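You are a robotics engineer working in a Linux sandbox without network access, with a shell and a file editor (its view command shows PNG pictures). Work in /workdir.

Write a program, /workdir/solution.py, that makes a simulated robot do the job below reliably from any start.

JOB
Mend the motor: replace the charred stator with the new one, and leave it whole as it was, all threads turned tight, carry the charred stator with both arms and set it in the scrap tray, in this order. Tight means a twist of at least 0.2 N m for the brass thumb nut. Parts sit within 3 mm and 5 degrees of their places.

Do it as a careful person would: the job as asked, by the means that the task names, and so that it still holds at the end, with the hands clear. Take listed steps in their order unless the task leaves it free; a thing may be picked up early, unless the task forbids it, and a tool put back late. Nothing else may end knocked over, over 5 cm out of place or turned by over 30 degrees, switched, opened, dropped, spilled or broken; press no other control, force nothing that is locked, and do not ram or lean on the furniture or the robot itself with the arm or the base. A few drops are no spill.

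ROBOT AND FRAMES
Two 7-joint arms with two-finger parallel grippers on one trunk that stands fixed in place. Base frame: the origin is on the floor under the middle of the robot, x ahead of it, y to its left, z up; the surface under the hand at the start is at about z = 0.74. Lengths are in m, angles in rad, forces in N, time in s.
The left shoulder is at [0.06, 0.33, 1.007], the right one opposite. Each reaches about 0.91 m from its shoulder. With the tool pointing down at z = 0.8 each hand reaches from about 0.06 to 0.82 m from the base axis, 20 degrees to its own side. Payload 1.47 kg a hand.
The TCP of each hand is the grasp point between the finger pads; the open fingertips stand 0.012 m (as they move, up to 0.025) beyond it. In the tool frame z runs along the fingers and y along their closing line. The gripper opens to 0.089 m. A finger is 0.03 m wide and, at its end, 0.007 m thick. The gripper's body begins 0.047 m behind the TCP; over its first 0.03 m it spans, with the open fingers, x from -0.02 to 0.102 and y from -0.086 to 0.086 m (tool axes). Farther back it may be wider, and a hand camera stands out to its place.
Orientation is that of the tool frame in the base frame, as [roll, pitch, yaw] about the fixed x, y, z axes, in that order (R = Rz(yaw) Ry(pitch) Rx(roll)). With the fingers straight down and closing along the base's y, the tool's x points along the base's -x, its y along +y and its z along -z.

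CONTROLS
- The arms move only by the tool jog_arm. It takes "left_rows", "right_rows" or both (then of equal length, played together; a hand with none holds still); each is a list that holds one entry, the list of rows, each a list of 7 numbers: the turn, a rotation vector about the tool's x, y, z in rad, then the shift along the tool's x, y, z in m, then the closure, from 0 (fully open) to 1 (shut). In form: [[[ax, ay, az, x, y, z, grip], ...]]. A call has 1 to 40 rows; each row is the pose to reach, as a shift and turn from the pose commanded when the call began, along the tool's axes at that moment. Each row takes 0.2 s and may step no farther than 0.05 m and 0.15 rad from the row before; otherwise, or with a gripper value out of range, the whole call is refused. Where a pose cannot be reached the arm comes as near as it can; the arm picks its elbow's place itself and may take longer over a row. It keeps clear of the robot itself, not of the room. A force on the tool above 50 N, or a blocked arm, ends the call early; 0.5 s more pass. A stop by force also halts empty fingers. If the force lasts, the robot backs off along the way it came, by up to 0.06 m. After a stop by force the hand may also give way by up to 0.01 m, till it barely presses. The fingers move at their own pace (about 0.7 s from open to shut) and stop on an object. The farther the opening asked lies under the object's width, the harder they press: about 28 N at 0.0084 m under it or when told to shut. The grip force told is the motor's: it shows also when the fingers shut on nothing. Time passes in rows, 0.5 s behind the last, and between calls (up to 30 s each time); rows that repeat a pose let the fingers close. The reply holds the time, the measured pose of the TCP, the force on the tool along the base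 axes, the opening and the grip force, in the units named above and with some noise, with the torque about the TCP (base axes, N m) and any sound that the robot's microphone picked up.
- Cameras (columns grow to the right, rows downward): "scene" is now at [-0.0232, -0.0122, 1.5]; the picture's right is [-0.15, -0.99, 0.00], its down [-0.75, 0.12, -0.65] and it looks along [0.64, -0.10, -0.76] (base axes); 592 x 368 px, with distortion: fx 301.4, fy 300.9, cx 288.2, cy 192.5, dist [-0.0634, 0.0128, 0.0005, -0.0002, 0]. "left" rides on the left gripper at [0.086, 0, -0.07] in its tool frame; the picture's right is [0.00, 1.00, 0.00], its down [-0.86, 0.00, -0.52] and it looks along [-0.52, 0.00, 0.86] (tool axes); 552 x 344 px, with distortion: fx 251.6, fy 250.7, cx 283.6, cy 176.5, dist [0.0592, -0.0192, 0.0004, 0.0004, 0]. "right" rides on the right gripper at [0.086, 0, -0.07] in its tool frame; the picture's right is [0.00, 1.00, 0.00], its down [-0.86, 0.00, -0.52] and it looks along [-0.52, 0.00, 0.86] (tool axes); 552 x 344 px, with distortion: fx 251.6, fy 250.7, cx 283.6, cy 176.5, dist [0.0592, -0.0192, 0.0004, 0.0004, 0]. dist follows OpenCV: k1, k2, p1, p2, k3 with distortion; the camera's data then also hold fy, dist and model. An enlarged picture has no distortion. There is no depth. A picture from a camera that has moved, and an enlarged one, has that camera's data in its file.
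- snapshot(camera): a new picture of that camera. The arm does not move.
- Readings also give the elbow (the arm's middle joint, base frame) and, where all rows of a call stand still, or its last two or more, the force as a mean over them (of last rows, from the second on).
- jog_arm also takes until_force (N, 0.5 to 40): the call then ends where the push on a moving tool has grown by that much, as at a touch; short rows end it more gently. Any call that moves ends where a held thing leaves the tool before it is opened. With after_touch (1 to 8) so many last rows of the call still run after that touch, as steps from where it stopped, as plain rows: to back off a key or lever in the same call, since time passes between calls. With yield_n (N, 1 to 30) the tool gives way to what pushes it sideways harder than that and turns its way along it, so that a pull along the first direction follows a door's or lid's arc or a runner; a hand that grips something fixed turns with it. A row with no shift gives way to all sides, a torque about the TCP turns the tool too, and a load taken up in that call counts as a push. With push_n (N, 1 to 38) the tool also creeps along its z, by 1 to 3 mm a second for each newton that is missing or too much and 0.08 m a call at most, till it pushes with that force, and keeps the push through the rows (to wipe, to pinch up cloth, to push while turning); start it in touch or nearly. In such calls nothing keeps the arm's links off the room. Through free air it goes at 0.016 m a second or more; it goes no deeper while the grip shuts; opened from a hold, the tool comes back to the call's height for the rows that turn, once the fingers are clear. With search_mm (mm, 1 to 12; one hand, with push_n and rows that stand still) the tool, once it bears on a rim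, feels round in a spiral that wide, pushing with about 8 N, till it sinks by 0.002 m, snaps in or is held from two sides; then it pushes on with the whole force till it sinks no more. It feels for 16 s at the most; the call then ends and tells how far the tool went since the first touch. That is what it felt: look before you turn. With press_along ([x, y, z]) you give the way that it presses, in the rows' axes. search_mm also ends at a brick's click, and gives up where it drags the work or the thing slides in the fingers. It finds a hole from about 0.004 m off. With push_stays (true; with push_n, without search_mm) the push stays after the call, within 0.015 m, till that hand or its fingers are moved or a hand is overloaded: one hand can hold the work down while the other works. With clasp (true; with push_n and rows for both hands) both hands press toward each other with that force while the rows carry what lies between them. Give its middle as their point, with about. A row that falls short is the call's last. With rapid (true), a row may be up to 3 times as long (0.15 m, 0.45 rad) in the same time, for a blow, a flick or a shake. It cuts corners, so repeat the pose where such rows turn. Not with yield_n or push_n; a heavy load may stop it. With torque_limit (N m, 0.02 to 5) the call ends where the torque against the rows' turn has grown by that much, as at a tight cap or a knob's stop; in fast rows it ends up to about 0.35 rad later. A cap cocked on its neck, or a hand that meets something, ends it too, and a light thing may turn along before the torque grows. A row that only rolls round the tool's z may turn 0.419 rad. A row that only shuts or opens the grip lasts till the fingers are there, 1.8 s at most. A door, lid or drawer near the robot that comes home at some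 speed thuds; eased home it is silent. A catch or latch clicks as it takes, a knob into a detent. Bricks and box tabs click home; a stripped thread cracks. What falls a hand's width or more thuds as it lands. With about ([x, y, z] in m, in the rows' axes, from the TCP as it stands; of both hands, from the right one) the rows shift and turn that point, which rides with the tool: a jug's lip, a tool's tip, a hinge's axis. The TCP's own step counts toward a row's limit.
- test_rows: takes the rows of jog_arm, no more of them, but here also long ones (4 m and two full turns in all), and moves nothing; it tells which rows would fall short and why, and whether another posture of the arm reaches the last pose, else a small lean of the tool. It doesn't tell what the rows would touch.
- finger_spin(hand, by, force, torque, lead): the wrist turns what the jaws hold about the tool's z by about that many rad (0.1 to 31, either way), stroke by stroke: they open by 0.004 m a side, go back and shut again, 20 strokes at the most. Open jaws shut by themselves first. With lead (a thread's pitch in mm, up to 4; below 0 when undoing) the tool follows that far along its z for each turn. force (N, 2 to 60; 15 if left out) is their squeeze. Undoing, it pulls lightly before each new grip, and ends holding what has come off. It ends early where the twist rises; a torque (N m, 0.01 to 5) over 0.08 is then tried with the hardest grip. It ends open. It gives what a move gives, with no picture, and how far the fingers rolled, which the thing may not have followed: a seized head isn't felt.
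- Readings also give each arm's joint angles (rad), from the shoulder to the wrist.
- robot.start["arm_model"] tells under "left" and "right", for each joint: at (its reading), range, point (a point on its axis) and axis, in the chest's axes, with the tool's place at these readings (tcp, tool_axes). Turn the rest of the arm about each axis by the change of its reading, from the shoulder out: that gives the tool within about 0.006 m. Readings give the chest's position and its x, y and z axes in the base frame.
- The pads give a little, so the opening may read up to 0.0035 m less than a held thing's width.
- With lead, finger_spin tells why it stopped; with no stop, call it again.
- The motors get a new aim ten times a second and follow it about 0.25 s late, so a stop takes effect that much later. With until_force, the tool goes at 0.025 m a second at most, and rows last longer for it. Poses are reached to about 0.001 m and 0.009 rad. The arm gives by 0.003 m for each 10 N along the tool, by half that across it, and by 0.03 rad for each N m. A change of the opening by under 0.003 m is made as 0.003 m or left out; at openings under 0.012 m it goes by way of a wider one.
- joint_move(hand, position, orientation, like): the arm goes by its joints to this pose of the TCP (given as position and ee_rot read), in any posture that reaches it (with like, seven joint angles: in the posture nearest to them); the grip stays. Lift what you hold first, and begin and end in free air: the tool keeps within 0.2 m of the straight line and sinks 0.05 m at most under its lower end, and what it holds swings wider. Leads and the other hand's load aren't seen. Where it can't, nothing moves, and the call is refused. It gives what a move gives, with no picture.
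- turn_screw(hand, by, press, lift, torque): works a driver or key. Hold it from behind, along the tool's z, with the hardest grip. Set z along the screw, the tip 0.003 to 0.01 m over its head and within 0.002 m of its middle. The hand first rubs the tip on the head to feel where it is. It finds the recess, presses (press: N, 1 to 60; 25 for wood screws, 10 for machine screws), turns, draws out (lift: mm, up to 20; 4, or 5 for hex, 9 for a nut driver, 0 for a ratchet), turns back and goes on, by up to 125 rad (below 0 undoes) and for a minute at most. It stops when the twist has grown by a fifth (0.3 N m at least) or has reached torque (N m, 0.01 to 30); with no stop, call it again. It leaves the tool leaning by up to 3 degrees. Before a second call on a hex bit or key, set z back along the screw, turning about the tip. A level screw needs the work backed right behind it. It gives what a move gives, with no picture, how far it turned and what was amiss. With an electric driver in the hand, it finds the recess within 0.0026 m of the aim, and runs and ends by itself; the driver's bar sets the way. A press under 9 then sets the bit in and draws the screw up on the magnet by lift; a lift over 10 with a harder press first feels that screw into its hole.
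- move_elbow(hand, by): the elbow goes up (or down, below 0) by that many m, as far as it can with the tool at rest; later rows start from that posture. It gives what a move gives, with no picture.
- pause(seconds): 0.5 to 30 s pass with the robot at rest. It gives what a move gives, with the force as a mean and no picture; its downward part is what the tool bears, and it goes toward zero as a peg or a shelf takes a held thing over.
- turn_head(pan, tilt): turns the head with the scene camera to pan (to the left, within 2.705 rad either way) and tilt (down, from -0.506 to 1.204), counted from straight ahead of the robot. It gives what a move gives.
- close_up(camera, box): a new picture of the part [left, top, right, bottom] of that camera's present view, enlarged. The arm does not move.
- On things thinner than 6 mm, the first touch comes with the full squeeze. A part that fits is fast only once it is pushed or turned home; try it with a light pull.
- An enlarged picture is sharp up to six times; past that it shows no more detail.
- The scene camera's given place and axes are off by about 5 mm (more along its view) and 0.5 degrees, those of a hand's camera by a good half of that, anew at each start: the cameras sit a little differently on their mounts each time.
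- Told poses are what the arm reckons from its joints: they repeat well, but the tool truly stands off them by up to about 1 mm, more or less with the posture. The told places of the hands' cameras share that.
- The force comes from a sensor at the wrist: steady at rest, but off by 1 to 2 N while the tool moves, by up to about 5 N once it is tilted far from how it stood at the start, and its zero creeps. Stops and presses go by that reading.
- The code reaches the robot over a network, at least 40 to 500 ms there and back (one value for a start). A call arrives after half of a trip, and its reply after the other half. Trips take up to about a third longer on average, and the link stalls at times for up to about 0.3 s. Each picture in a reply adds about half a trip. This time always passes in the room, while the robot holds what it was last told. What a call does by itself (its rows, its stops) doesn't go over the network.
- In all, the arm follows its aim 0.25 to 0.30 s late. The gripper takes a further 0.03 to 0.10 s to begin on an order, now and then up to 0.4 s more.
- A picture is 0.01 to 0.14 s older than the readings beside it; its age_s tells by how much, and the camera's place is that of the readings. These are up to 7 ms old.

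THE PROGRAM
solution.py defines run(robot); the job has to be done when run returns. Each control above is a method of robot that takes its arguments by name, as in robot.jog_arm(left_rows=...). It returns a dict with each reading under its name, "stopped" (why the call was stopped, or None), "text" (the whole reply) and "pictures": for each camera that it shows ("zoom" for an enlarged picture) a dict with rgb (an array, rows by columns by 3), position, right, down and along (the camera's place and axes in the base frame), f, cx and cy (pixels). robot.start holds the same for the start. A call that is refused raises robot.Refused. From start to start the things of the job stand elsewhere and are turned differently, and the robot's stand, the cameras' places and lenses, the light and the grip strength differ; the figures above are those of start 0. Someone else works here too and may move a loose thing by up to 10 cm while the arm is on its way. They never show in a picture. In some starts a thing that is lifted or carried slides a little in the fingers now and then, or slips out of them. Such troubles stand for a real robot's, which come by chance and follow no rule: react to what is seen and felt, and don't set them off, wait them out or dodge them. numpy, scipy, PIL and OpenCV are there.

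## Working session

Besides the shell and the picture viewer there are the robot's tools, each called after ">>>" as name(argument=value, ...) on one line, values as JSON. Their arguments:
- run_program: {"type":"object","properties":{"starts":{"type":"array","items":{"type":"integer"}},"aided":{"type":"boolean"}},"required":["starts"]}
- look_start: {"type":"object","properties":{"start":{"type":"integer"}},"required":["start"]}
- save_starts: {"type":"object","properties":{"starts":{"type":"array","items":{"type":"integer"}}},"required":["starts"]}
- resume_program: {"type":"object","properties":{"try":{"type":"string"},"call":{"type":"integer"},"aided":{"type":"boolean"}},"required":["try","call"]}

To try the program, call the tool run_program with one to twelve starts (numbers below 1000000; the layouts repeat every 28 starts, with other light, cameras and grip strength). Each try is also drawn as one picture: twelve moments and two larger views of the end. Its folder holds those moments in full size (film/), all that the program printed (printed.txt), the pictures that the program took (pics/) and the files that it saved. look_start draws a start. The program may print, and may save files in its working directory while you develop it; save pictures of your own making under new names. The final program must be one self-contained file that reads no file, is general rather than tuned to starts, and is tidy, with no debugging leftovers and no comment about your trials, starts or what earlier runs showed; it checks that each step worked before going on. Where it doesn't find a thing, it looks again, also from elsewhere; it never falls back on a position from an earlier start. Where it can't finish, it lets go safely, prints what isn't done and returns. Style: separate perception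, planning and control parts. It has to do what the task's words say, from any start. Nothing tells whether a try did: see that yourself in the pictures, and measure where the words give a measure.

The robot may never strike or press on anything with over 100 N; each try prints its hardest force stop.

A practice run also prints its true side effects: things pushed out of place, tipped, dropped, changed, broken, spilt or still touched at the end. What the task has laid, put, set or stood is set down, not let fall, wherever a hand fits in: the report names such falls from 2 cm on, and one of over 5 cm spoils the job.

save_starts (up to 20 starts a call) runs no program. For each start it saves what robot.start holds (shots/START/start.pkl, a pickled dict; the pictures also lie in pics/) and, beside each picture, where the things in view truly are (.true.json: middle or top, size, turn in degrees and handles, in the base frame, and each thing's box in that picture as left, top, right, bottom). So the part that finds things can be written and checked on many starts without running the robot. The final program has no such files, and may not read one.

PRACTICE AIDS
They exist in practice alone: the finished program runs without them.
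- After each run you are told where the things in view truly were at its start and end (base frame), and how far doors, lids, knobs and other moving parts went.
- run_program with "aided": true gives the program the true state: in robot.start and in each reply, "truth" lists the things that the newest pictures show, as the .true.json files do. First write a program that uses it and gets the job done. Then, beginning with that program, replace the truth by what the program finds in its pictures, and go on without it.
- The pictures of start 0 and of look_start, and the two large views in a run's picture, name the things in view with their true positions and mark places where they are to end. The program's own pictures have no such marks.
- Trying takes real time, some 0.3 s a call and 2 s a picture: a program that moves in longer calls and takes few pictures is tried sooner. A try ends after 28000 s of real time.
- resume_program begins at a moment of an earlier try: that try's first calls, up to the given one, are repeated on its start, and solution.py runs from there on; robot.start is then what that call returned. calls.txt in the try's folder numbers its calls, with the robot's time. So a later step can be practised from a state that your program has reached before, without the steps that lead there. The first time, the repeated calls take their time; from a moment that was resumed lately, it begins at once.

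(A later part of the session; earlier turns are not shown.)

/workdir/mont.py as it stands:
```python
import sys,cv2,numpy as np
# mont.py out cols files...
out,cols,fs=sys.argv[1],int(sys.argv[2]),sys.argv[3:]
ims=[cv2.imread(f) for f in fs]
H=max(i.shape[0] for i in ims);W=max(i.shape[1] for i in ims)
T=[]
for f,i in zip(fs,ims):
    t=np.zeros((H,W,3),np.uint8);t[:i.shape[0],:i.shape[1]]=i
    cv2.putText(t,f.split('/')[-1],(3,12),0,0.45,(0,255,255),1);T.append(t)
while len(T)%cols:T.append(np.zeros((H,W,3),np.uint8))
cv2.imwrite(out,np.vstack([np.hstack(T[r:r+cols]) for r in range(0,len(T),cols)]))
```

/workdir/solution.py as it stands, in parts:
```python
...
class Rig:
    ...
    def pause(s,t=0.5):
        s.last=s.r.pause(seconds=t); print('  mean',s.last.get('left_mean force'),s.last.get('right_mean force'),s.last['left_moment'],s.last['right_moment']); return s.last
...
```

```bash
cd /workdir && cat > dev/core.py <<'E'
import numpy as np, cv2, pickle
from scipy.spatial.transform import Rotation as Rot
UP = np.array([0.0, 0.0, 1.0])
FLIP = np.diag([1.0, -1.0, -1.0])
SIDE = {"left": 1, "right": -1}
def unit(a): return np.array([np.cos(a), np.sin(a), 0.0])
def wrap(a): return (a + np.pi) % (2 * np.pi) - np.pi
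class Pose:
    def __init__(self, p, heading=0.0, lean=0.0, roll=0.0):
        self.p, self.heading, self.lean, self.roll = np.array(p, float), heading, lean, roll
        self.R = Rot.from_euler("ZY", [heading, -lean]).as_matrix() @ FLIP @ Rot.from_euler("z", roll).as_matrix()
    def shifted(self, d): return Pose(self.p + d, self.heading, self.lean, self.roll)
    def rolled(self, roll): return Pose(self.p, self.heading, self.lean, roll)
    def blend(self, o, t):
        a = np.array([self.heading, self.lean, self.roll]); b = np.array([o.heading, o.lean, o.roll])
        return Pose(self.p + t * (o.p - self.p), *(a + t * (b - a)))
def bearing(hand, p): return np.arctan2(p[1] - 0.33 * SIDE[hand], p[0] - 0.06)
def stretch(hand, pose):
    z = pose.R[:, 2]; d = pose.p - 0.2468 * z - [0.06, 0.33 * SIDE[hand], 1.007]
    return np.hypot(d @ z, np.linalg.norm(np.cross(d, z)) - 0.076)
def tip_length(w): return np.interp(w, [0.025, 0.045, 0.06, 0.089], [0.025, 0.0235, 0.021, 0.0123])
def pinch(top, depth, width, heading, lean):
    tip = top + unit(heading) * 0.015 * np.cos(lean) * min(0.65, 1.3 * lean) + UP * (0.015 * np.sin(lean) - depth)
    pose = Pose(tip, heading, lean)
    return pose.shifted(-tip_length(width) * pose.R[:, 2])
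class Arm:
    def __init__(s, rig, name):
        s.rig, s.name = rig, name
        s.width = 0.0 if s.read('grip_force') > 3 else s.read('gripper_width')
        s.adopt()
    def read(s, k): return np.array(s.rig.last[s.name + '_' + k], float)
    @property
    def p(s): return s.read('position')
    @property
    def R(s): return Rot.from_euler('xyz', s.read('ee_rot')).as_matrix()
    @property
    def force(s): return np.array(s.rig.last.get(s.name + '_mean force', s.read('force')), float)
    def adopt(s):
        R = s.R; s.base = (s.p, R)
        guess = bearing(s.name, s.p) + SIDE[s.name] * s.read('joint angles')[6]
        h = guess + wrap(np.arctan2(R[0, 1], -R[1, 1]) - guess)
        s.aim = Pose(s.p, h, np.arcsin(R[:, 2] @ unit(h)))
    def rows(s, path):
        p0, R0 = s.base; out = []; prev = np.zeros(3)
        for pose, w in path:
            v = Rot.from_matrix(R0.T @ pose.R).as_rotvec(); a = np.linalg.norm(v)
            if a > 1e-6:
                v = min((v * (1 + k * 2 * np.pi / a) for k in (-1, 0, 1)), key=lambda u: np.linalg.norm(u - prev))
            prev = v
            out.append([float(x) for x in (*v, *(R0.T @ (pose.p - p0)), np.clip(1 - w / 0.089, 0, 1))])
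        return out
    def play(s, path, **kw): return s.rig.play({s: path}, **kw)
    def line(s, goal, step=0.04, turn=0.13, width=None):
        w = s.width if width is None else width
        a = s.aim
        ang = abs(goal.heading - a.heading) + abs(goal.lean - a.lean) + abs(goal.roll - a.roll)
        n = int(max(1, np.ceil(np.linalg.norm(goal.p - a.p) / step), np.ceil(ang / turn)))
        return [(a.blend(goal, k / n), w) for k in range(1, n + 1)]
    def go(s, goal, step=0.04, width=None, hold=0, **kw):
        path = s.line(goal, step, width=width)
        return s.play(path + path[-1:] * hold, **kw)
    def by(s, d, step=0.02, **kw): return s.go(s.aim.shifted(np.array(d, float)), step, **kw)
    def jaws(s, w, hold=0): return s.play([(s.aim, w)] * (1 + hold))
    def rest(s, n=3): return s.play([(s.aim, s.width)] * n)
    def settle(s, n=3, tol=0.0003):
        for _ in range(n):
            e = s.p - s.aim.p; r = Rot.from_matrix(s.R @ s.aim.R.T).as_rotvec()
            if np.abs(e).max() < tol and np.abs(r).max() < 0.005: break
            s.base = (s.base[0] + 0.6 * e, Rot.from_rotvec(0.6 * r).as_matrix() @ s.base[1])
            s.rest(1)
    def show(s, tag=''):
        r = Rot.from_matrix(s.R @ s.aim.R.T).as_rotvec()
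        f = lambda v, k=1, d=1: ' '.join(f'{x*k:.{d}f}' for x in v)
        print(tag, s.name[0], f"t{s.rig.last['t']:.0f} p", f(s.p, 1000), 'e', f(s.p - s.aim.p, 1000), 'r', f(r, 1000, 0), 'F', f(s.force), 'M', f(s.read('moment'), 1, 2),
              f"w {s.read('gripper_width')*1000:.1f} g {s.read('grip_force'):.0f} J7 {s.read('joint angles')[6]:.2f}", (s.rig.last['stopped'] or '')[:70], s.rig.last.get('sound', ''))
class Rig:
    def __init__(s, robot):
        s.robot = robot; s.last = robot.start
        if 'left_position' not in s.last: s.last = robot.pause(seconds=0.5)
        s.left, s.right = Arm(s, 'left'), Arm(s, 'right')
    def play(s, paths, **kw):
        n = max(len(p) for p in paths.values())
        paths = {a: p + p[-1:] * (n - len(p)) for a, p in paths.items()}
        for k in range(0, n, 40):
            part = {a: p[k:k + 40] for a, p in paths.items()}
            s.last = s.robot.jog_arm(**{a.name + '_rows': [a.rows(p)] for a, p in part.items()}, **kw)
            for a, p in part.items():
                a.aim, a.width = p[-1]; a.base = (a.aim.p, a.aim.R)
                if s.last['stopped']: a.adopt()
            if s.last['stopped']: break
        return s.last['stopped']
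def truth(g, cam, key=''):
    r = g.robot.snapshot(camera=cam)
    print('   T', [(t['name'][:8], t.get('centre', t.get('top')), t.get('yaw'), t.get('tilt')) for t in r['truth'] if key in t['name']])
    return r
E
cat > dev/f1.py <<'E'
def sweep(top,lean,h0,h1,w,lead):
    n=int(np.ceil(abs(h1-h0)/(0.14 if lean else 0.41)))
    return [(pinch(top+UP*lead*(h1-h0)*k/n/(2*np.pi),0.018,0.0245,h0+(h1-h0)*k/n,lean),w) for k in range(1,n+1)]
def run(robot):
    g=Rig(robot); a=g.right; m=np.array([0.705,-0.03,0])
    g.play({a:a.line(Pose([0.55,-0.2,1.0],0.3)),g.left:g.left.line(Pose([0.42,0.36,1.0],0.0))}); a.show(); g.left.show()
    top=m+0.088*unit(0)+0.825*UP; lean=0.65; az=bearing('right',top); al=0.85
    a.go(pinch(top+0.08*UP,0.018,0.0245,az,lean),width=0.04); a.show('hover'); truth(g,'right','nut')
    a.go(pinch(top+0.03*UP,0.018,0.0245,az,lean),0.02);
    a.go(pinch(top,0.018,0.0245,az,lean),0.01); a.show('down'); a.settle(); a.rest(); a.show('settled')
    a.jaws(0); a.rest(); a.show('grip')
    for d in ([0,0.001,0],[0,-0.002,0],[0,0.001,0],[0.001,0,0],[-0.002,0,0],[0.001,0,0],[0,0,0.001],[0,0,-0.001]):
        a.by(d); a.rest(); a.show('stiff')
    a.jaws(0.034)
    a.play(sweep(top,lean,az,az-al,0.034,0)); a.show('back')
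    turned=0
    for k in range(24):
        z=top+UP*0.001*turned/(2*np.pi)
        p=sweep(z,lean,az-al,az+al,0,0.001)
        a.play([(a.aim,0)]+p+p[-1:]*2); turned+=2*al
        if k<3 or k%4==3: a.show(f's{k}')
        z=top+UP*0.001*turned/(2*np.pi)
        if k>=20:
            keep=a.aim
            st=a.by([0,0,0.004],0.001,until_force=4); a.show('pull')
            if not st: break
            a.go(keep)
        a.play([(a.aim,0.034)]+sweep(z,lean,az+al,az-al,0.034,0))
        if k<2: a.show('back')
    a.by([0,0,0.03],0.01); a.show('up')
    z=z+0.034*UP
    a.play(sweep(z,lean,az+al,az,0,0)); a.show('mid'); print(z,turned)
    truth(g,'right','nut'); robot.close_up(camera='right',box=[190,120,380,330])
E
cat dev/core.py dev/f1.py > solution.py
```

```text
(no output)
```

>>> run_program(starts=[7], aided=true)

```text
start 7: the program ran to its end; ended at 223 s after 83 calls; force stops 0; side effects: mr nut is still touched; picture: runs/014_start7/film.png
truly, at the start (base frame, m): new stator middle [0.648, -0.247, 0.814], turned -73.0 degrees; maroon top cover middle [0.705, -0.03, 0.811], turned -90.0 degrees; brass thumb nut middle [0.793, -0.03, 0.811], turned -90.0 degrees; brass thumb nut middle [0.661, 0.046, 0.811], turned -90.0 degrees; brass thumb nut middle [0.661, -0.106, 0.811], turned -90.0 degrees; charred stator middle [0.705, -0.03, 0.805], turned -90.0 degrees; scrap top [0.734, 0.317, 0.744], turned -103.0 degrees; round stator block middle [0.648, -0.247, 0.755], turned -73.0 degrees; maroon motor housing middle [0.705, -0.03, 0.775], turned -90.0 degrees
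truly, at the end (base frame, m): new stator middle [0.648, -0.247, 0.814], turned -73.0 degrees; maroon top cover middle [0.706, -0.03, 0.811], turned -90.0 degrees; brass thumb nut middle [0.793, -0.029, 0.851], turned -67.0 degrees; brass thumb nut middle [0.662, 0.046, 0.811], turned -90.0 degrees; brass thumb nut middle [0.662, -0.106, 0.811], turned -90.0 degrees; charred stator middle [0.706, -0.03, 0.805], turned -90.0 degrees; scrap top [0.734, 0.317, 0.744], turned -103.0 degrees; maroon motor housing middle [0.706, -0.03, 0.775], turned -90.0 degrees; motor leaflet middle [0.927, -0.161, 0.873], turned -90.0 degrees; round stator block middle [0.648, -0.247, 0.755], turned -73.0 degrees; scrap tray middle [0.734, 0.317, 0.757], turned -103.0 degrees; round stator block middle [0.778, -0.448, 0.755], turned -71.0 degrees
 3.3 3.4 -0.0 M 0.12 0.04 -0.01 w 24.0 g 21 J7 -0.52  
stiff r t30 p 785.9 -32.6 836.1 e -0.3 0.2 0.1 r 8 -1 -3 F 0.5 2.8 0.0 M 0.10 -0.01 -0.01 w 24.0 g 21 J7 -0.52  
stiff r t32 p 785.9 -32.6 836.1 e -0.3 0.2 -0.9 r 8 -1 -3 F 1.1 3.0 -0.0 M 0.11 -0.01 0.00 w 24.0 g 21 J7 -0.52  
stiff r t34 p 785.9 -32.6 836.1 e -0.3 0.2 0.1 r 9 -1 -2 F 0.5 2.8 0.0 M 0.08 -0.01 0.00 w 24.0 g 21 J7 -0.52  
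back r t38 p 786.3 -26.3 835.9 e -0.1 0.4 -0.1 r 7 -0 2 F 0.3 0.5 0.2 M -0.04 0.05 -0.04 w 34.4 g 0 J7 0.86  
s0 r t42 p 791.0 -35.3 836.5 e 0.4 1.7 0.2 r 6 -2 2 F 1.9 2.1 0.4 M -0.12 -0.09 0.01 w 23.6 g 21 J7 -1.39  
back r t45 p 786.1 -26.7 835.9 e -0.3 0.0 -0.4 r 4 1 -2 F -0.1 -0.1 0.2 M 0.03 0.01 0.01 w 34.0 g 0 J7 0.86  
s1 r t49 p 790.6 -36.5 837.1 e 0.0 0.5 0.6 r 6 1 3 F 0.4 0.1 0.4 M 0.01 -0.01 -0.01 w 24.4 g 20 J7 -1.39  
back r t53 p 785.9 -27.2 837.2 e -0.5 -0.5 0.7 r 5 -0 6 F -0.1 -0.5 0.0 M 0.05 0.00 0.04 w 33.5 g 0 J7 0.85  
s2 r t57 p 790.9 -36.8 838.0 e 0.3 0.2 1.2 r 4 2 5 F 0.8 -0.2 2.0 M 0.01 0.01 0.01 w 24.8 g 21 J7 -1.38  
s3 r t65 p 790.4 -37.0 837.5 e -0.2 -0.0 0.4 r 5 -0 3 F -0.1 -0.4 0.3 M -0.06 -0.05 0.03 w 24.0 g 20 J7 -1.39  
s7 r t96 p 790.6 -37.0 838.7 e 0.0 -0.0 0.6 r 1 -0 5 F 0.4 0.4 0.2 M -0.05 0.02 0.01 w 24.0 g 20 J7 -1.37  
s11 r t126 p 790.8 -37.5 840.1 e 0.2 -0.5 0.9 r 5 3 1 F -0.1 -0.1 2.1 M -0.04 0.00 -0.05 w 24.4 g 21 J7 -1.37  
s15 r t157 p 790.9 -37.2 841.2 e 0.3 -0.2 0.9 r 2 4 3 F 0.3 -0.2 1.9 M -0.06 0.01 -0.02 w 24.8 g 21 J7 -1.36  
s19 r t188 p 790.9 -37.7 842.8 e 0.3 -0.7 1.4 r 2 5 1 F 0.7 -0.3 2.0 M 0.00 0.03 -0.01 w 24.8 g 21 J7 -1.36  
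pull r t198 p 790.9 -37.8 843.0 e 0.0 0.0 0.0 r 1 4 0 F -0.7 -0.2 0.0 M -0.12 -0.04 -0.02 w 24.0 g 22 J7 -1.36 stopped in row 5 (right hand): the force on the tool changed by as muc 
pull r t208 p 790.7 -38.0 842.7 e 0.0 0.0 0.0 r -0 -1 0 F 1.1 -3.1 0.0 M -0.02 0.04 -0.02 w 24.4 g 21 J7 -1.36 stopped in row 5 (right hand): the force on the tool changed by as muc 
pull r t219 p 790.4 -36.7 844.8 e -0.2 0.3 -1.4 r -1 -1 -7 F 4.4 -2.3 -1.8 M -0.12 -0.12 -0.02 w 24.8 g 21 J7 -1.34  
up r t221 p 789.8 -35.3 875.7 e -0.8 1.7 -0.5 r 0 3 -8 F -0.2 0.1 -0.7 M 0.01 -0.02 -0.01 w 24.8 g 21 J7 -1.30  
mid r t223 p 785.3 -31.4 876.5 e -0.9 1.4 0.3 r -3 -0 -9 F -0.1 0.0 -0.8 M 0.02 0.00 0.01 w 24.8 g 21 J7 -0.37  
[ 0.793      -0.03        0.86522296] 39.1
   T [('brass th', [0.793, -0.029, 0.851], -67.0, 0), ('brass th', [0.662, 0.046, 0.811], -90.0, 0), ('brass th', [0.662, -0.106, 0.811], -90.0, 0)]
```

```bash
cd /workdir && head -14 runs/014_start7/printed.txt | cut -c1-170; python3 mont.py pics/a.png 3 $(ls runs/014_start7/pics/0[0-9][1-9]_*.png runs/014_start7/pics/0[1-9]0_*.png 2>/dev/null); tail -3 runs/014_start7/calls.txt | cut -c1-100
```

```text
 r t6 p 549.5 -199.6 1000.5 e -0.5 0.4 0.5 r -1 2 -1 F 0.2 0.3 0.0 M -0.06 0.03 0.01 w 88.8 g 0 J7 -0.15  
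 l t6 p 420.0 359.9 999.7 e 0.0 -0.1 -0.3 r -4 2 -4 F 0.2 -0.1 -0.1 M 0.01 0.03 0.00 w 88.8 g 0 J7 -0.03  
hover r t8 p 785.4 -33.8 915.6 e -0.8 -1.0 -0.4 r -3 -0 -2 F -0.2 0.0 0.1 M 0.00 0.01 -0.02 w 39.6 g 0 J7 -0.41  
   T [('brass th', [0.793, -0.03, 0.811], -90.0, 0), ('brass th', [0.661, 0.046, 0.811], -90.0, 0), ('brass th', [0.661, -0.106, 0.811], -90.0, 0)]
down r t11 p 785.9 -33.1 836.1 e -0.3 -0.3 0.1 r -2 -2 -2 F -0.4 0.0 -0.2 M 0.02 -0.05 -0.01 w 39.6 g 0 J7 -0.51  
settled r t14 p 785.8 -32.3 836.0 e -0.4 0.5 0.0 r 6 -2 -2 F -0.1 -0.2 0.1 M 0.02 0.02 0.02 w 39.6 g 0 J7 -0.51  
grip r t17 p 785.9 -32.5 836.1 e -0.3 0.3 0.1 r 6 -3 -3 F -0.1 0.0 0.1 M 0.01 -0.01 -0.02 w 24.0 g 20 J7 -0.51  
stiff r t19 p 785.9 -32.5 836.1 e -0.3 -0.7 0.1 r 6 -1 -4 F -0.8 -2.2 0.1 M 0.06 0.06 -0.03 w 24.0 g 21 J7 -0.51  
stiff r t22 p 785.9 -32.6 836.1 e -0.3 1.2 0.1 r 9 -1 -0 F 1.6 2.8 -0.0 M 0.05 0.02 -0.02 w 24.0 g 21 J7 -0.52  
stiff r t24 p 785.9 -32.6 836.1 e -0.3 0.2 0.1 r 9 -1 -2 F 0.5 2.5 0.0 M 0.10 0.03 0.02 w 24.0 g 21 J7 -0.52  
stiff r t26 p 785.9 -32.6 836.1 e -1.3 0.2 0.1 r 9 0 -1 F -2.4 2.0 0.7 M 0.09 0.05 0.04 w 24.0 g 21 J7 -0.52  
stiff r t28 p 785.9 -32.6 836.1 e 0.7 0.2 0.1 r 9 -1 -2 F 3.3 3.4 -0.0 M 0.12 0.04 -0.01 w 24.0 g 21 J7 -0.52  
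stiff r t30 p 785.9 -32.6 836.1 e -0.3 0.2 0.1 r 8 -1 -3 F 0.5 2.8 0.0 M 0.10 -0.01 -0.01 w 24.0 g 21 J7 -0.52  
stiff r t32 p 785.9 -32.6 836.1 e -0.3 0.2 -0.9 r 8 -1 -3 F 1.1 3.0 -0.0 M 0.11 -0.01 0.00 w 24.0 g 21 J7 -0.52  
81 222.9 s jog_arm
82 223.0 s snapshot
83 223.1 s close_up
```

View /workdir/pics/a.png

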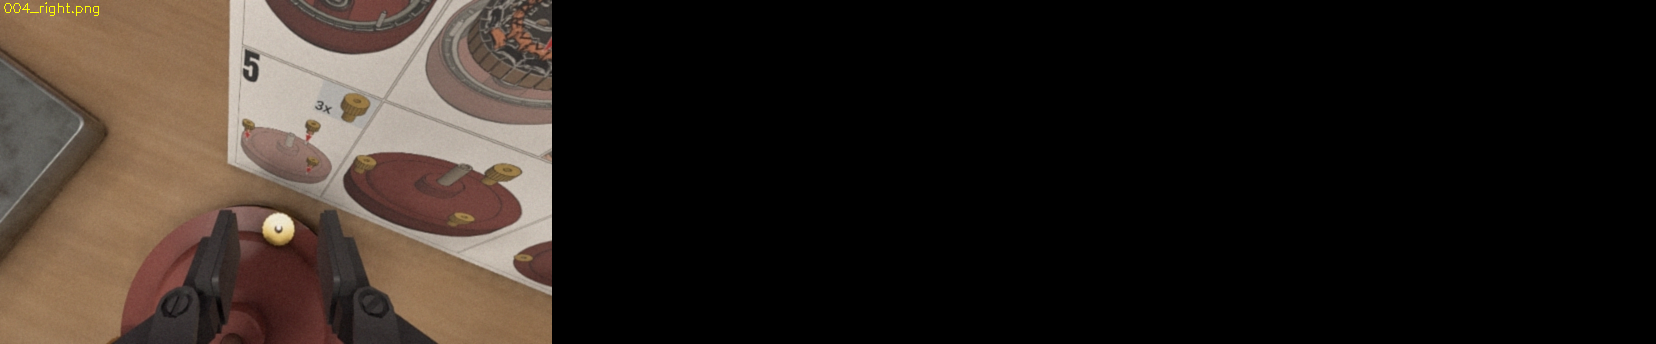

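```bash
cd /workdir && ls runs/014_start7/pics; cat > dev/f2.py <<'E'
def sweep(top,lean,h0,h1,w,lead):
    n=int(np.ceil(abs(h1-h0)/(0.14 if lean else 0.41)))
    return [(pinch(top+UP*lead*(h1-h0)*k/n/(2*np.pi),0.018,0.0245,h0+(h1-h0)*k/n,lean),w) for k in range(1,n+1)]
def run(robot):
    g=Rig(robot); a=g.right; m=np.array([0.705,-0.03,0])
    top=m+0.088*unit(0)+0.825*UP; lean=0.65; az=bearing('right',top); al=0.85
    P=lambda d,h=az:pinch(top+np.array(d)/1000,0.018,0.0245,h,lean)
    for d in ([0,3],[0,2],[0,1.2],[0,-1.2],[0,-2],[0,0]):
        a.go(P([*d,20]),0.01); a.settle(); a.show(f'hov{d}')
        a.go(P([*d,3]),0.002,until_force=2.5); a.rest(); a.show(f'  dn')
        print('      nut',np.round((a.p+a.R@(P([0,0,0]).R.T@(top-P([0,0,0]).p))-top)*1000,1))
    turned=0; h=az; z0=top+0.0055*UP
    for k in range(30):
        z=z0-UP*0.001*turned/(2*np.pi)
        p=sweep(z,lean,h,az-al,0,0.001)
        st=a.play([(a.aim,0)]+p+p[-1:]*2,torque_limit=0.25); turned+=h-az+al; h=az+al
        if k<3 or k%4==3 or st or k>18: a.show(f's{k} {turned:.1f}')
        if st: print(g.last['text']); break
        z=z0-UP*0.001*turned/(2*np.pi)
        a.play([(a.aim,0.034)]+sweep(z,lean,az-al,az+al,0.034,0))
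        if k in (0,4): truth(g,'right','nut')
    a.rest(); a.show('held')
    a.jaws(0.034); a.by([0,0,0.05]); truth(g,'right','nut')
E
cat dev/core.py dev/f2.py > solution.py
```

```text
000_left.json
000_left.png
000_right.json
000_right.png
000_scene.json
000_scene.png
004_right.json
004_right.png
109_right.json
109_right.png
110_zoom.json
110_zoom.png
```

>>> resume_program(try="014_start7", call=81, aided=true)

```text
start 7: the program ran to its end; ended at 517 s after 102 calls; force stops 0; side effects: none; picture: runs/015_start7/film.png
truly, at the start (base frame, m): new stator middle [0.648, -0.247, 0.814], turned -73.0 degrees; maroon top cover middle [0.705, -0.03, 0.811], turned -90.0 degrees; brass thumb nut middle [0.793, -0.03, 0.811], turned -90.0 degrees; brass thumb nut middle [0.661, 0.046, 0.811], turned -90.0 degrees; brass thumb nut middle [0.661, -0.106, 0.811], turned -90.0 degrees; charred stator middle [0.705, -0.03, 0.805], turned -90.0 degrees; scrap top [0.734, 0.317, 0.744], turned -103.0 degrees; round stator block middle [0.648, -0.247, 0.755], turned -73.0 degrees; maroon motor housing middle [0.705, -0.03, 0.775], turned -90.0 degrees
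truly, at the end (base frame, m): new stator middle [0.648, -0.247, 0.814], turned -73.0 degrees; maroon top cover middle [0.703, -0.032, 0.811], turned -92.0 degrees; brass thumb nut middle [0.791, -0.034, 0.811], turned 127.0 degrees; brass thumb nut middle [0.661, 0.045, 0.811], turned -91.0 degrees; brass thumb nut middle [0.657, -0.106, 0.811], turned -91.0 degrees; charred stator middle [0.703, -0.032, 0.805], turned -91.0 degrees; scrap top [0.734, 0.317, 0.744], turned -103.0 degrees; maroon motor housing middle [0.703, -0.032, 0.775], turned -92.0 degrees; motor leaflet middle [0.927, -0.161, 0.873], turned -90.0 degrees; round stator block middle [0.648, -0.247, 0.755], turned -73.0 degrees; scrap tray middle [0.734, 0.317, 0.757], turned -103.0 degrees; round stator block middle [0.778, -0.448, 0.755], turned -71.0 degrees
h', [0.665, 0.045, 0.811], -92.0, 0), ('brass th', [0.658, -0.106, 0.811], -92.0, 0)]
s1 2.6 r t273 p 788.1 -32.1 840.3 e 1.7 -5.4 -0.8 r -12 -1 -5 F 2.9 -4.6 0.2 M -0.17 -0.05 -0.01 w 23.6 g 20 J7 0.90  
s2 4.2 r t281 p 788.8 -32.1 840.1 e 2.4 -5.4 -0.7 r -5 -3 -5 F 5.7 -3.9 0.2 M -0.06 0.00 0.05 w 24.4 g 21 J7 0.91  
s3 6.0 r t290 p 788.7 -31.9 840.3 e 2.3 -5.2 -0.2 r -7 -3 -6 F 5.2 -3.8 0.1 M -0.04 -0.03 0.02 w 24.8 g 22 J7 0.92  
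   T [('brass th', [0.792, -0.034, 0.816], -141.0, 0), ('brass th', [0.662, 0.045, 0.811], -91.0, 0), ('brass th', [0.659, -0.106, 0.811], -91.0, 0)]
s7 12.8 r t323 p 788.5 -31.8 838.9 e 2.1 -5.1 -0.6 r -4 3 -3 F 1.6 -4.4 0.1 M -0.02 -0.03 0.02 w 24.8 g 20 J7 0.95  
s11 19.5 r t355 p 788.6 -31.8 838.6 e 2.2 -5.1 0.2 r -6 -2 -3 F 3.8 -3.6 -0.1 M -0.03 -0.02 -0.02 w 24.0 g 21 J7 1.01  
s15 26.3 r t388 p 788.5 -31.6 837.9 e 2.1 -4.9 0.6 r -3 -4 -0 F 3.8 -3.0 0.2 M -0.09 0.00 0.00 w 24.4 g 20 J7 1.05  
s19 33.1 r t421 p 788.2 -31.3 836.9 e 1.8 -4.6 0.7 r -3 -5 -3 F 1.6 -4.3 0.7 M -0.06 0.05 -0.04 w 24.8 g 21 J7 1.07  
s20 34.8 r t429 p 788.2 -31.0 837.1 e 1.8 -4.3 1.2 r -2 -0 -5 F 1.4 -4.3 0.5 M -0.06 -0.04 -0.01 w 24.4 g 20 J7 1.08  
s21 36.5 r t437 p 788.2 -31.1 836.7 e 1.8 -4.4 1.0 r -4 -5 -7 F 3.0 -3.2 -0.0 M -0.04 0.02 -0.02 w 24.0 g 21 J7 1.09  
s22 38.2 r t445 p 787.8 -30.8 836.2 e 1.4 -4.1 0.8 r -0 -1 -4 F 2.9 -3.0 0.1 M 0.01 -0.03 0.01 w 24.8 g 21 J7 1.08  
s23 40.0 r t453 p 787.7 -30.7 836.6 e 1.3 -4.0 1.5 r -2 -0 -7 F 1.9 -2.7 0.2 M -0.02 0.05 -0.01 w 24.8 g 21 J7 1.09  
s24 41.7 r t463 p 786.9 -30.3 835.9 e 0.5 -3.6 1.0 r -5 -4 -2 F 2.4 -2.5 -0.0 M -0.07 0.03 0.10 w 24.8 g 20 J7 1.09  
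s25 43.4 r t471 p 787.5 -31.0 835.7 e 1.1 -4.3 1.1 r -9 1 3 F 1.8 -3.8 -0.1 M -0.15 0.03 0.08 w 24.8 g 21 J7 1.08  
s26 45.1 r t481 p 787.6 -32.2 835.6 e 1.2 -5.5 1.3 r -7 2 -1 F 1.4 -4.6 -0.1 M -0.17 0.00 0.10 w 24.8 g 21 J7 1.09  
s27 46.8 r t490 p 788.2 -32.7 835.6 e 1.8 -6.0 1.6 r -8 -1 -3 F 2.1 -5.7 0.6 M -0.08 -0.01 0.11 w 24.8 g 21 J7 1.09  
s28 48.5 r t500 p 787.6 -32.2 835.2 e 1.2 -5.5 1.4 r -11 -0 -0 F 0.3 -5.5 0.7 M -0.16 0.04 0.05 w 24.4 g 21 J7 1.09  
s29 50.2 r t510 p 787.8 -32.5 834.8 e 1.4 -5.8 1.3 r -11 -3 0 F 0.9 -4.5 -0.1 M -0.19 -0.04 0.11 w 24.4 g 21 J7 1.09  
held r t515 p 790.1 -36.4 836.2 e -0.5 0.6 2.7 r -3 -4 -5 F 0.5 -0.5 1.8 M 0.03 0.02 0.00 w 33.2 g 0 J7 -1.04  
   T [('brass th', [0.791, -0.034, 0.811], 127.0, 0), ('brass th', [0.661, 0.045, 0.811], -91.0, 0), ('brass th', [0.657, -0.106, 0.811], -91.0, 0)]
```

```bash
cd /workdir && head -22 runs/015_start7/printed.txt | cut -c1-190; python3 mont.py pics/a.png 3 runs/014_start7/pics/1*.png $(ls runs/015_start7/pics/*.png | tail -3)
```

```text
hov[0, 3] r t227 p 786.4 -29.8 856.4 e 0.2 -0.0 0.4 r 6 1 0 F -0.2 0.4 -0.7 M -0.02 -0.01 -0.03 w 24.8 g 21 J7 -0.43  
  dn r t230 p 786.3 -29.4 850.4 e -0.1 0.2 -0.1 r -4 -5 0 F -0.2 0.3 0.4 M -0.02 0.05 -0.02 w 24.8 g 21 J7 -0.43  
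      nut [ 0.2  3.4 14.4]
hov[0, 2] r t233 p 786.0 -30.8 855.8 e -0.2 -0.0 -0.2 r -3 -0 0 F -0.3 0.3 -0.5 M -0.03 0.00 -0.03 w 24.8 g 21 J7 -0.42  
  dn r t236 p 786.3 -31.1 850.6 e 0.0 -0.2 0.0 r 6 -2 -1 F -0.1 0.1 0.3 M -0.02 0.02 -0.01 w 24.8 g 21 J7 -0.43  
      nut [ 0.1  1.7 14.6]
hov[0, 1.2] r t239 p 786.2 -31.7 856.1 e 0.0 -0.1 0.1 r -3 -0 0 F -0.1 0.2 -0.6 M -0.02 0.02 -0.02 w 24.8 g 21 J7 -0.42  
  dn r t243 p 786.7 -31.6 845.9 e 0.6 0.4 3.4 r 2 -3 -1 F -0.6 -1.8 -1.1 M -0.05 -0.01 -0.01 w 24.8 g 21 J7 -0.43  
      nut [0.5 1.2 9.9]
hov[0, -1.2] r t246 p 787.3 -33.4 856.8 e 1.1 0.6 0.8 r 3 0 -0 F -0.3 0.1 -0.7 M 0.01 -0.03 0.00 w 24.8 g 21 J7 -0.42  
  dn r t250 p 786.5 -32.4 842.5 e 0.1 0.1 0.0 r -1 5 0 F -1.2 2.3 -0.4 M 0.12 0.05 0.00 w 24.8 g 20 J7 -0.43  
      nut [0.3 0.4 6.5]
hov[0, -2] r t253 p 786.3 -34.9 855.2 e 0.1 -0.1 -0.8 r 3 0 -0 F 0.1 0.3 -0.7 M -0.03 0.03 -0.03 w 24.8 g 21 J7 -0.43  
  dn r t256 p 786.5 -34.7 850.6 e 0.0 0.0 -0.1 r -6 1 -1 F -0.1 0.1 0.2 M -0.03 0.02 -0.01 w 24.8 g 20 J7 -0.42  
      nut [ 0.3 -2.  14.6]
hov[0, 0] r t260 p 786.0 -33.1 855.6 e -0.2 -0.3 -0.4 r 3 0 -2 F -0.1 -0.2 -0.5 M 0.02 0.02 0.02 w 24.8 g 21 J7 -0.42  
  dn r t262 p 786.1 -33.2 850.8 e 0.0 0.0 0.0 r 3 1 -0 F 0.0 0.1 0.3 M -0.03 0.06 0.00 w 24.8 g 21 J7 -0.42  
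      nut [-0.1 -0.4 14.8]
s0 0.8 r t265 p 788.1 -26.3 850.0 e 1.7 0.4 8.7 r -7 -17 3 F 1.1 -1.1 9.1 M -0.17 -0.05 -0.04 w 24.8 g 21 J7 0.89  
   T [('brass th', [0.793, -0.032, 0.82], -115.0, 22), ('brass th', [0.665, 0.045, 0.811], -92.0, 0), ('brass th', [0.658, -0.106, 0.811], -92.0, 0)]
s1 2.6 r t273 p 788.1 -32.1 840.3 e 1.7 -5.4 -0.8 r -12 -1 -5 F 2.9 -4.6 0.2 M -0.17 -0.05 -0.01 w 23.6 g 20 J7 0.90  
s2 4.2 r t281 p 788.8 -32.1 840.1 e 2.4 -5.4 -0.7 r -5 -3 -5 F 5.7 -3.9 0.2 M -0.06 0.00 0.05 w 24.4 g 21 J7 0.91  
```

View /workdir/pics/a.png

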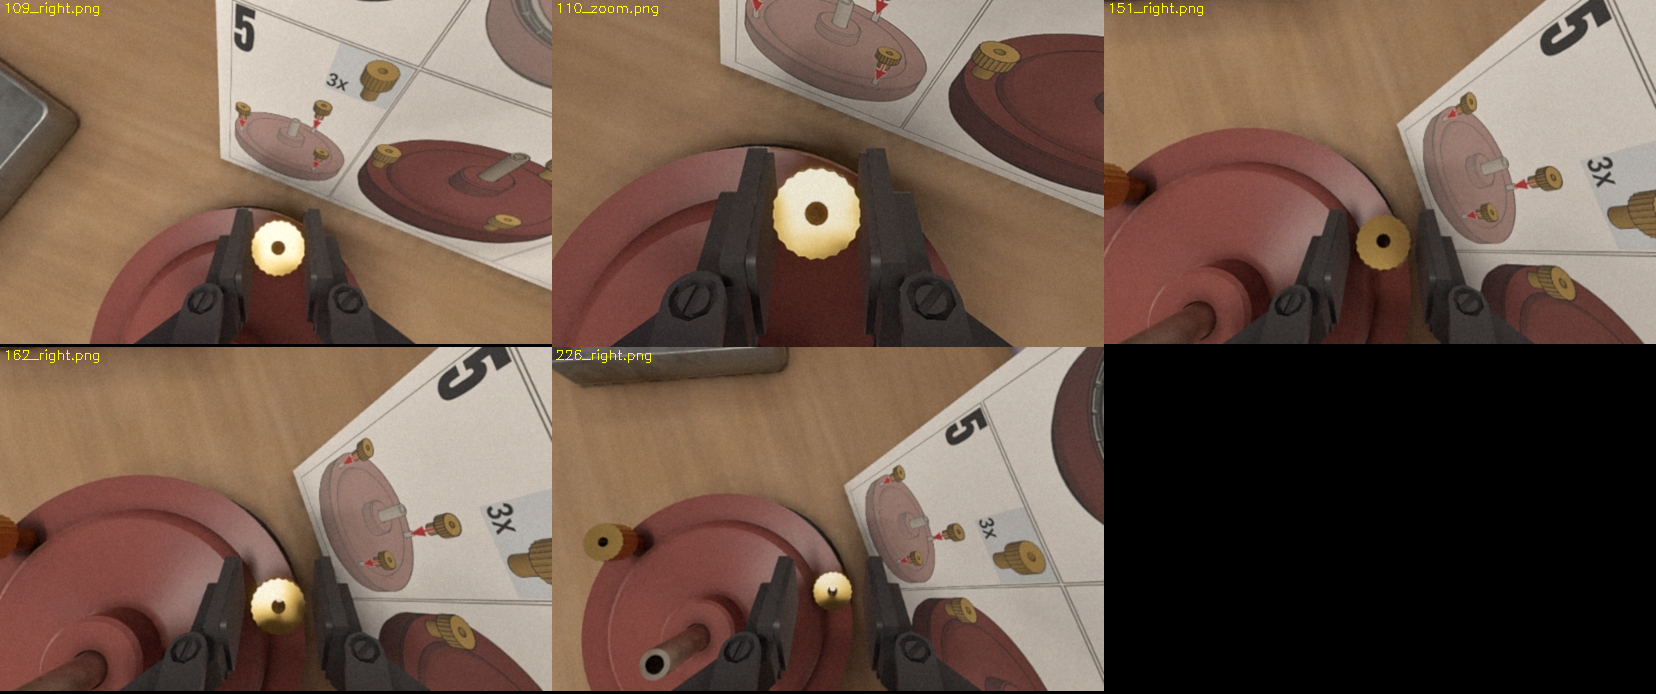

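```bash
cd /workdir
cat > dev/f3.py <<'E'
def run(robot):
    g=Rig(robot); a=g.right; m=np.array([0.705,-0.03,0])
    g.play({a:a.line(Pose([0.55,-0.2,1.0],0.3)),g.left:g.left.line(Pose([0.42,0.36,1.0],0.0))})
    for ang,lean in ((0,0.65),(-2.0944,0)):
        top=m+0.088*unit(ang)+0.825*UP; az=bearing('right',top)
        P=lambda h,dz=0:pinch(top+dz*UP,0.018,0.0245,h,lean)
        a.go(P(az+0.4,0.08),width=0.04); a.go(P(az+0.4),0.02); a.settle(); a.rest(); a.show('open')
        a.jaws(0); a.rest(); a.show('grip')
        for h in (0.37,0.34,0.3,0.2,0.1,0,-0.2,-0.4):
            a.go(P(az+h),hold=0); a.show(f'{h}')
        a.rest(5); a.show('rest')
        truth(g,'right','nut')
        for h in (-0.35,-0.3,-0.2,-0.1,0,0.2):
            a.go(P(az+h),hold=0); a.show(f'{h}')
        truth(g,'right','nut')
        a.jaws(0.04); a.by([0,0,0.08],0.03)
    a.go(P(az+0.4),0.02); a.settle()
    g.last=robot.finger_spin(hand='right',by=3,torque=0.4,lead=1.0); print(g.last['text'].split('\n')[0:1],{k:v for k,v in g.last.items() if not k.startswith(('left','text','chest','pictures','truth'))})
    truth(g,'right','nut')
E
cat dev/core.py dev/f3.py > solution.py
```

```text
(no output)
```

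>>> run_program(starts=[7], aided=true)

```text
start 7: the program ran to its end; ended at 69 s after 59 calls; force stops 0; side effects: none; picture: runs/016_start7/film.png
truly, at the start (base frame, m): new stator middle [0.648, -0.247, 0.814], turned -73.0 degrees; maroon top cover middle [0.705, -0.03, 0.811], turned -90.0 degrees; brass thumb nut middle [0.793, -0.03, 0.811], turned -90.0 degrees; brass thumb nut middle [0.661, 0.046, 0.811], turned -90.0 degrees; brass thumb nut middle [0.661, -0.106, 0.811], turned -90.0 degrees; charred stator middle [0.705, -0.03, 0.805], turned -90.0 degrees; scrap top [0.734, 0.317, 0.744], turned -103.0 degrees; round stator block middle [0.648, -0.247, 0.755], turned -73.0 degrees; maroon motor housing middle [0.705, -0.03, 0.775], turned -90.0 degrees
truly, at the end (base frame, m): new stator middle [0.648, -0.247, 0.814], turned -73.0 degrees; maroon top cover middle [0.705, -0.03, 0.811], turned -90.0 degrees; brass thumb nut middle [0.793, -0.03, 0.811], turned -76.0 degrees; brass thumb nut middle [0.661, 0.046, 0.811], turned -90.0 degrees; brass thumb nut middle [0.661, -0.106, 0.811], turned -111.0 degrees; charred stator middle [0.705, -0.03, 0.805], turned -90.0 degrees; scrap top [0.734, 0.317, 0.744], turned -103.0 degrees; maroon motor housing middle [0.705, -0.03, 0.775], turned -90.0 degrees; round stator block middle [0.648, -0.247, 0.755], turned -73.0 degrees; motor leaflet middle [0.927, -0.161, 0.873], turned -90.0 degrees; round stator block middle [0.778, -0.448, 0.755], turned -71.0 degrees; scrap tray middle [0.734, 0.317, 0.757], turned -103.0 degrees
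.4 g 21 J7 -0.66  
0.34 r t42 p 660.3 -106.0 831.4 e -0.7 0.2 -0.6 r -3 1 5 F -0.2 0.3 0.1 M 0.00 0.02 0.09 w 24.4 g 21 J7 -0.62  
0.3 r t42 p 660.2 -106.0 831.3 e -0.8 0.2 -0.7 r -2 1 9 F -0.1 0.4 -0.2 M -0.03 0.00 0.15 w 24.4 g 21 J7 -0.59  
0.2 r t43 p 659.5 -106.3 831.3 e -1.5 -0.1 -0.7 r -2 7 13 F -3.8 -1.2 1.7 M 0.01 0.08 0.24 w 24.8 g 21 J7 -0.50  
0.1 r t44 p 659.4 -106.0 832.2 e -1.6 0.2 0.2 r 1 0 10 F -3.1 -1.0 2.4 M -0.01 0.05 0.12 w 24.8 g 21 J7 -0.40  
0 r t45 p 660.4 -105.5 832.3 e -0.6 0.7 0.3 r 1 2 7 F -1.5 0.3 2.8 M 0.00 0.06 0.05 w 24.4 g 21 J7 -0.30  
-0.2 r t46 p 660.0 -105.4 832.3 e -1.0 0.8 0.3 r 1 1 10 F -0.8 2.3 2.7 M 0.01 0.02 0.14 w 23.6 g 21 J7 -0.13  
-0.4 r t47 p 659.9 -105.2 832.3 e -1.1 1.0 0.3 r 1 2 16 F -2.6 2.0 2.9 M 0.15 0.01 0.30 w 24.0 g 21 J7 0.05  
rest r t49 p 659.9 -105.2 832.3 e -1.1 1.0 0.3 r -0 4 13 F -2.7 2.0 3.3 M 0.00 0.14 0.21 w 24.0 g 21 J7 0.06  
   T [('brass th', [0.792, -0.03, 0.811], -76.0, 0), ('brass th', [0.661, 0.046, 0.811], -90.0, 0), ('brass th', [0.661, -0.105, 0.811], -107.0, 0)]
-0.35 r t50 p 660.3 -105.3 832.3 e -0.7 0.9 0.3 r 2 3 -1 F -1.7 2.8 3.1 M 0.04 -0.01 -0.15 w 23.6 g 21 J7 0.02  
-0.3 r t50 p 660.6 -105.3 832.3 e -0.4 0.9 0.3 r 3 2 -7 F 0.2 3.3 3.9 M 0.02 0.03 -0.23 w 23.6 g 20 J7 -0.02  
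-0.2 r t51 p 660.7 -105.3 832.3 e -0.3 0.9 0.3 r 4 1 -1 F 0.1 3.0 2.4 M -0.01 0.00 -0.15 w 24.0 g 21 J7 -0.12  
-0.1 r t52 p 660.7 -105.4 832.3 e -0.3 0.8 0.3 r 2 -2 -1 F 0.0 3.3 2.4 M -0.04 -0.02 -0.10 w 24.0 g 21 J7 -0.21  
0 r t53 p 660.7 -105.4 832.3 e -0.3 0.8 0.3 r 2 -1 5 F 0.4 3.0 2.6 M 0.00 0.04 -0.06 w 24.0 g 21 J7 -0.30  
0.2 r t54 p 660.7 -105.5 832.4 e -0.3 0.7 0.4 r 3 -2 1 F 0.6 2.8 2.4 M 0.17 0.08 -0.01 w 24.0 g 21 J7 -0.50  
   T [('brass th', [0.792, -0.03, 0.811], -76.0, 0), ('brass th', [0.661, 0.046, 0.811], -90.0, 0), ('brass th', [0.661, -0.105, 0.811], -78.0, 0)]
['t: 69.3'] {'stopped': None, 't': 69.3, 'right_position': [0.6615, -0.1056, 0.8321], 'right_ee_rot': [-3.14, 0.002, -2.239], 'right_force': [0.4, 0.2, 0.1], 'right_mean force': [0.43, 0.08, -0.08], 'right_moment': [-0.04, 0.05, 0.0], 'right_gripper_width': 0.038, 'right_grip_force': 0.0, 'right_joint angles': [0.852, 0.866, -0.733, 1.37, 0.599, 1.127, 2.279], 'right_elbow': [0.25, -0.1659, 1.1672], 'head pan, tilt': [-0.023, 0.794], 'fingers rolled': 3.002, 'strokes': 2}
   T [('brass th', [0.793, -0.03, 0.811], -76.0, 0), ('brass th', [0.661, 0.046, 0.811], -90.0, 0), ('brass th', [0.661, -0.106, 0.811], -111.0, 0)]
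```

```bash
cd /workdir && head -22 runs/016_start7/printed.txt | cut -c1-190
```

```text
open r t12 p 787.6 -35.6 836.3 e -0.2 -0.4 0.3 r -0 -2 -0 F -0.2 0.0 0.1 M 0.00 0.00 -0.01 w 39.6 g 0 J7 -1.11  
grip r t14 p 787.3 -35.3 836.3 e -0.5 -0.1 0.3 r 1 -0 1 F -1.4 0.7 0.3 M 0.04 0.04 0.04 w 24.4 g 21 J7 -1.11  
0.37 r t15 p 787.2 -35.1 836.3 e -0.5 -0.0 0.3 r 0 2 8 F -3.6 0.0 0.6 M -0.01 0.00 0.14 w 24.4 g 21 J7 -1.08  
0.34 r t16 p 787.2 -34.9 836.3 e -0.3 0.0 0.3 r 1 1 7 F -4.0 0.0 0.4 M 0.00 0.01 0.15 w 24.4 g 21 J7 -1.05  
0.3 r t16 p 786.9 -34.7 836.3 e -0.4 -0.0 0.3 r 1 -2 7 F -3.6 0.1 0.5 M 0.04 0.11 0.14 w 24.4 g 21 J7 -1.01  
0.2 r t17 p 786.9 -33.9 836.3 e 0.0 0.2 0.3 r 1 3 7 F -2.3 0.6 0.0 M 0.02 0.04 0.17 w 24.8 g 21 J7 -0.88  
0.1 r t18 p 787.0 -33.0 836.2 e 0.5 0.5 0.2 r 3 0 10 F -0.6 1.9 -0.1 M 0.02 -0.04 0.13 w 24.8 g 21 J7 -0.74  
0 r t19 p 787.0 -32.3 836.1 e 0.8 0.5 0.1 r -3 -0 7 F 1.0 2.4 0.0 M 0.09 0.05 0.13 w 24.8 g 21 J7 -0.57  
-0.2 r t20 p 784.8 -31.3 836.0 e -1.0 0.1 0.0 r -0 -1 -2 F -3.9 0.8 0.1 M 0.06 0.11 0.07 w 24.0 g 21 J7 -0.22  
-0.4 r t21 p 785.7 -29.9 836.0 e 0.1 0.0 0.0 r 1 -5 7 F -0.6 0.9 -0.2 M 0.03 0.06 0.24 w 24.0 g 21 J7 0.12  
rest r t23 p 785.7 -29.8 836.0 e 0.1 0.1 0.0 r -1 -4 2 F -0.4 0.3 -0.2 M 0.07 -0.04 0.14 w 24.0 g 21 J7 0.13  
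   T [('brass th', [0.793, -0.03, 0.811], -105.0, 0), ('brass th', [0.661, 0.046, 0.811], -90.0, 0), ('brass th', [0.661, -0.105, 0.811], -90.0, 0)]
-0.35 r t24 p 785.6 -30.2 836.1 e -0.0 0.1 0.1 r -0 -2 -6 F -0.7 -0.1 0.0 M 0.01 0.04 -0.05 w 24.0 g 20 J7 0.05  
-0.3 r t25 p 786.0 -30.6 836.2 e 0.3 0.1 0.2 r 2 -5 -1 F -0.6 1.1 0.0 M 0.04 -0.01 -0.17 w 23.6 g 21 J7 -0.04  
-0.2 r t25 p 786.0 -31.1 836.3 e 0.2 0.3 0.3 r 2 -6 -6 F -0.6 1.3 -0.1 M 0.04 -0.05 -0.12 w 24.0 g 21 J7 -0.22  
-0.1 r t26 p 786.3 -32.1 836.0 e 0.4 -0.0 0.0 r 3 -7 -3 F -0.1 2.5 -0.2 M -0.11 -0.12 -0.09 w 24.0 g 21 J7 -0.40  
0 r t27 p 786.6 -32.6 836.1 e 0.4 0.2 0.1 r -0 -3 -1 F 0.2 2.3 0.1 M 0.04 -0.09 -0.05 w 24.0 g 20 J7 -0.56  
0.2 r t28 p 787.3 -33.6 836.4 e 0.4 0.5 0.4 r -0 -5 -3 F -0.2 2.0 -0.1 M 0.01 -0.01 -0.02 w 24.0 g 20 J7 -0.86  
   T [('brass th', [0.793, -0.03, 0.811], -76.0, 0), ('brass th', [0.661, 0.046, 0.811], -90.0, 0), ('brass th', [0.661, -0.105, 0.811], -90.0, 0)]
open r t38 p 660.2 -105.7 831.2 e -0.8 0.5 -0.8 r -1 -1 -1 F 0.1 0.1 -0.0 M -0.01 -0.01 0.01 w 40.0 g 0 J7 -0.68  
grip r t40 p 660.3 -106.1 831.4 e -0.7 0.1 -0.6 r -3 -2 8 F -0.1 0.2 0.0 M -0.05 -0.02 0.00 w 24.4 g 21 J7 -0.68  
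0.37 r t41 p 660.3 -106.0 831.4 e -0.7 0.2 -0.6 r -3 0 10 F -0.2 0.2 0.3 M -0.03 0.02 0.11 w 24.4 g 21 J7 -0.66  
```

```bash
cd /workdir && cat > dev/f4.py <<'E'
def run(robot):
    g=Rig(robot); a=g.right; m=np.array([0.705,-0.03,0])
    g.play({a:a.line(Pose([0.55,-0.2,1.0],0.3)),g.left:g.left.line(Pose([0.42,0.36,1.0],0.0))})
    for ang,lean in ((0,0.65),(-2.0944,0)):
        top=m+0.088*unit(ang)+0.825*UP+[-0.0003,0.0004,0]; az=bearing('right',top)
        P=lambda h,dz=0:pinch(top+dz*UP,0.018,0.0245,h,lean)
        def S(h0,h1,st,w):
            n=int(np.ceil(abs(h1-h0)/st)); return [(P(az+h0+(h1-h0)*k/n),w) for k in range(1,n+1)]
        def yaw():
            r=robot.snapshot(camera='right'); t=min((t for t in r['truth'] if 'nut' in t['name']),key=lambda t:np.linalg.norm(t['centre']-top)); return t['yaw'],t['centre']
        a.go(P(az+0.8,0.08),width=0.04); a.go(P(az+0.8),0.02); a.settle()
        for st,kw in ((0.05,dict(torque_limit=0.2)),(0.05,dict(torque_limit=0.24)),(0.14,dict(torque_limit=0.28)),(0.14,{}),(0.27,dict(rapid=True)),(0.41,dict(rapid=True)),(0.41,dict(rapid=True))):
            a.jaws(0); a.play(S(0.8,-0.8,st,0),**kw); h=a.aim.heading-az
            print(lean,st,kw,round(h,2),g.last['stopped'],a.read('moment'),a.force,yaw())
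            a.play([(a.aim,0.034)]+S(h,0.8,0.14,0.034))
        a.jaws(0)
        for h in np.arange(0.82,0.99,0.04):
            a.go(P(az+h)); M=np.mean([robot.pause(seconds=0.5)['right_moment'] for _ in range(2)],0); print('  undo',round(h,2),np.round(M,2),yaw()[0])
        a.jaws(0.04); a.by([0,0,0.08],0.03)
E
cat dev/core.py dev/f4.py > solution.py
```

```text
(no output)
```

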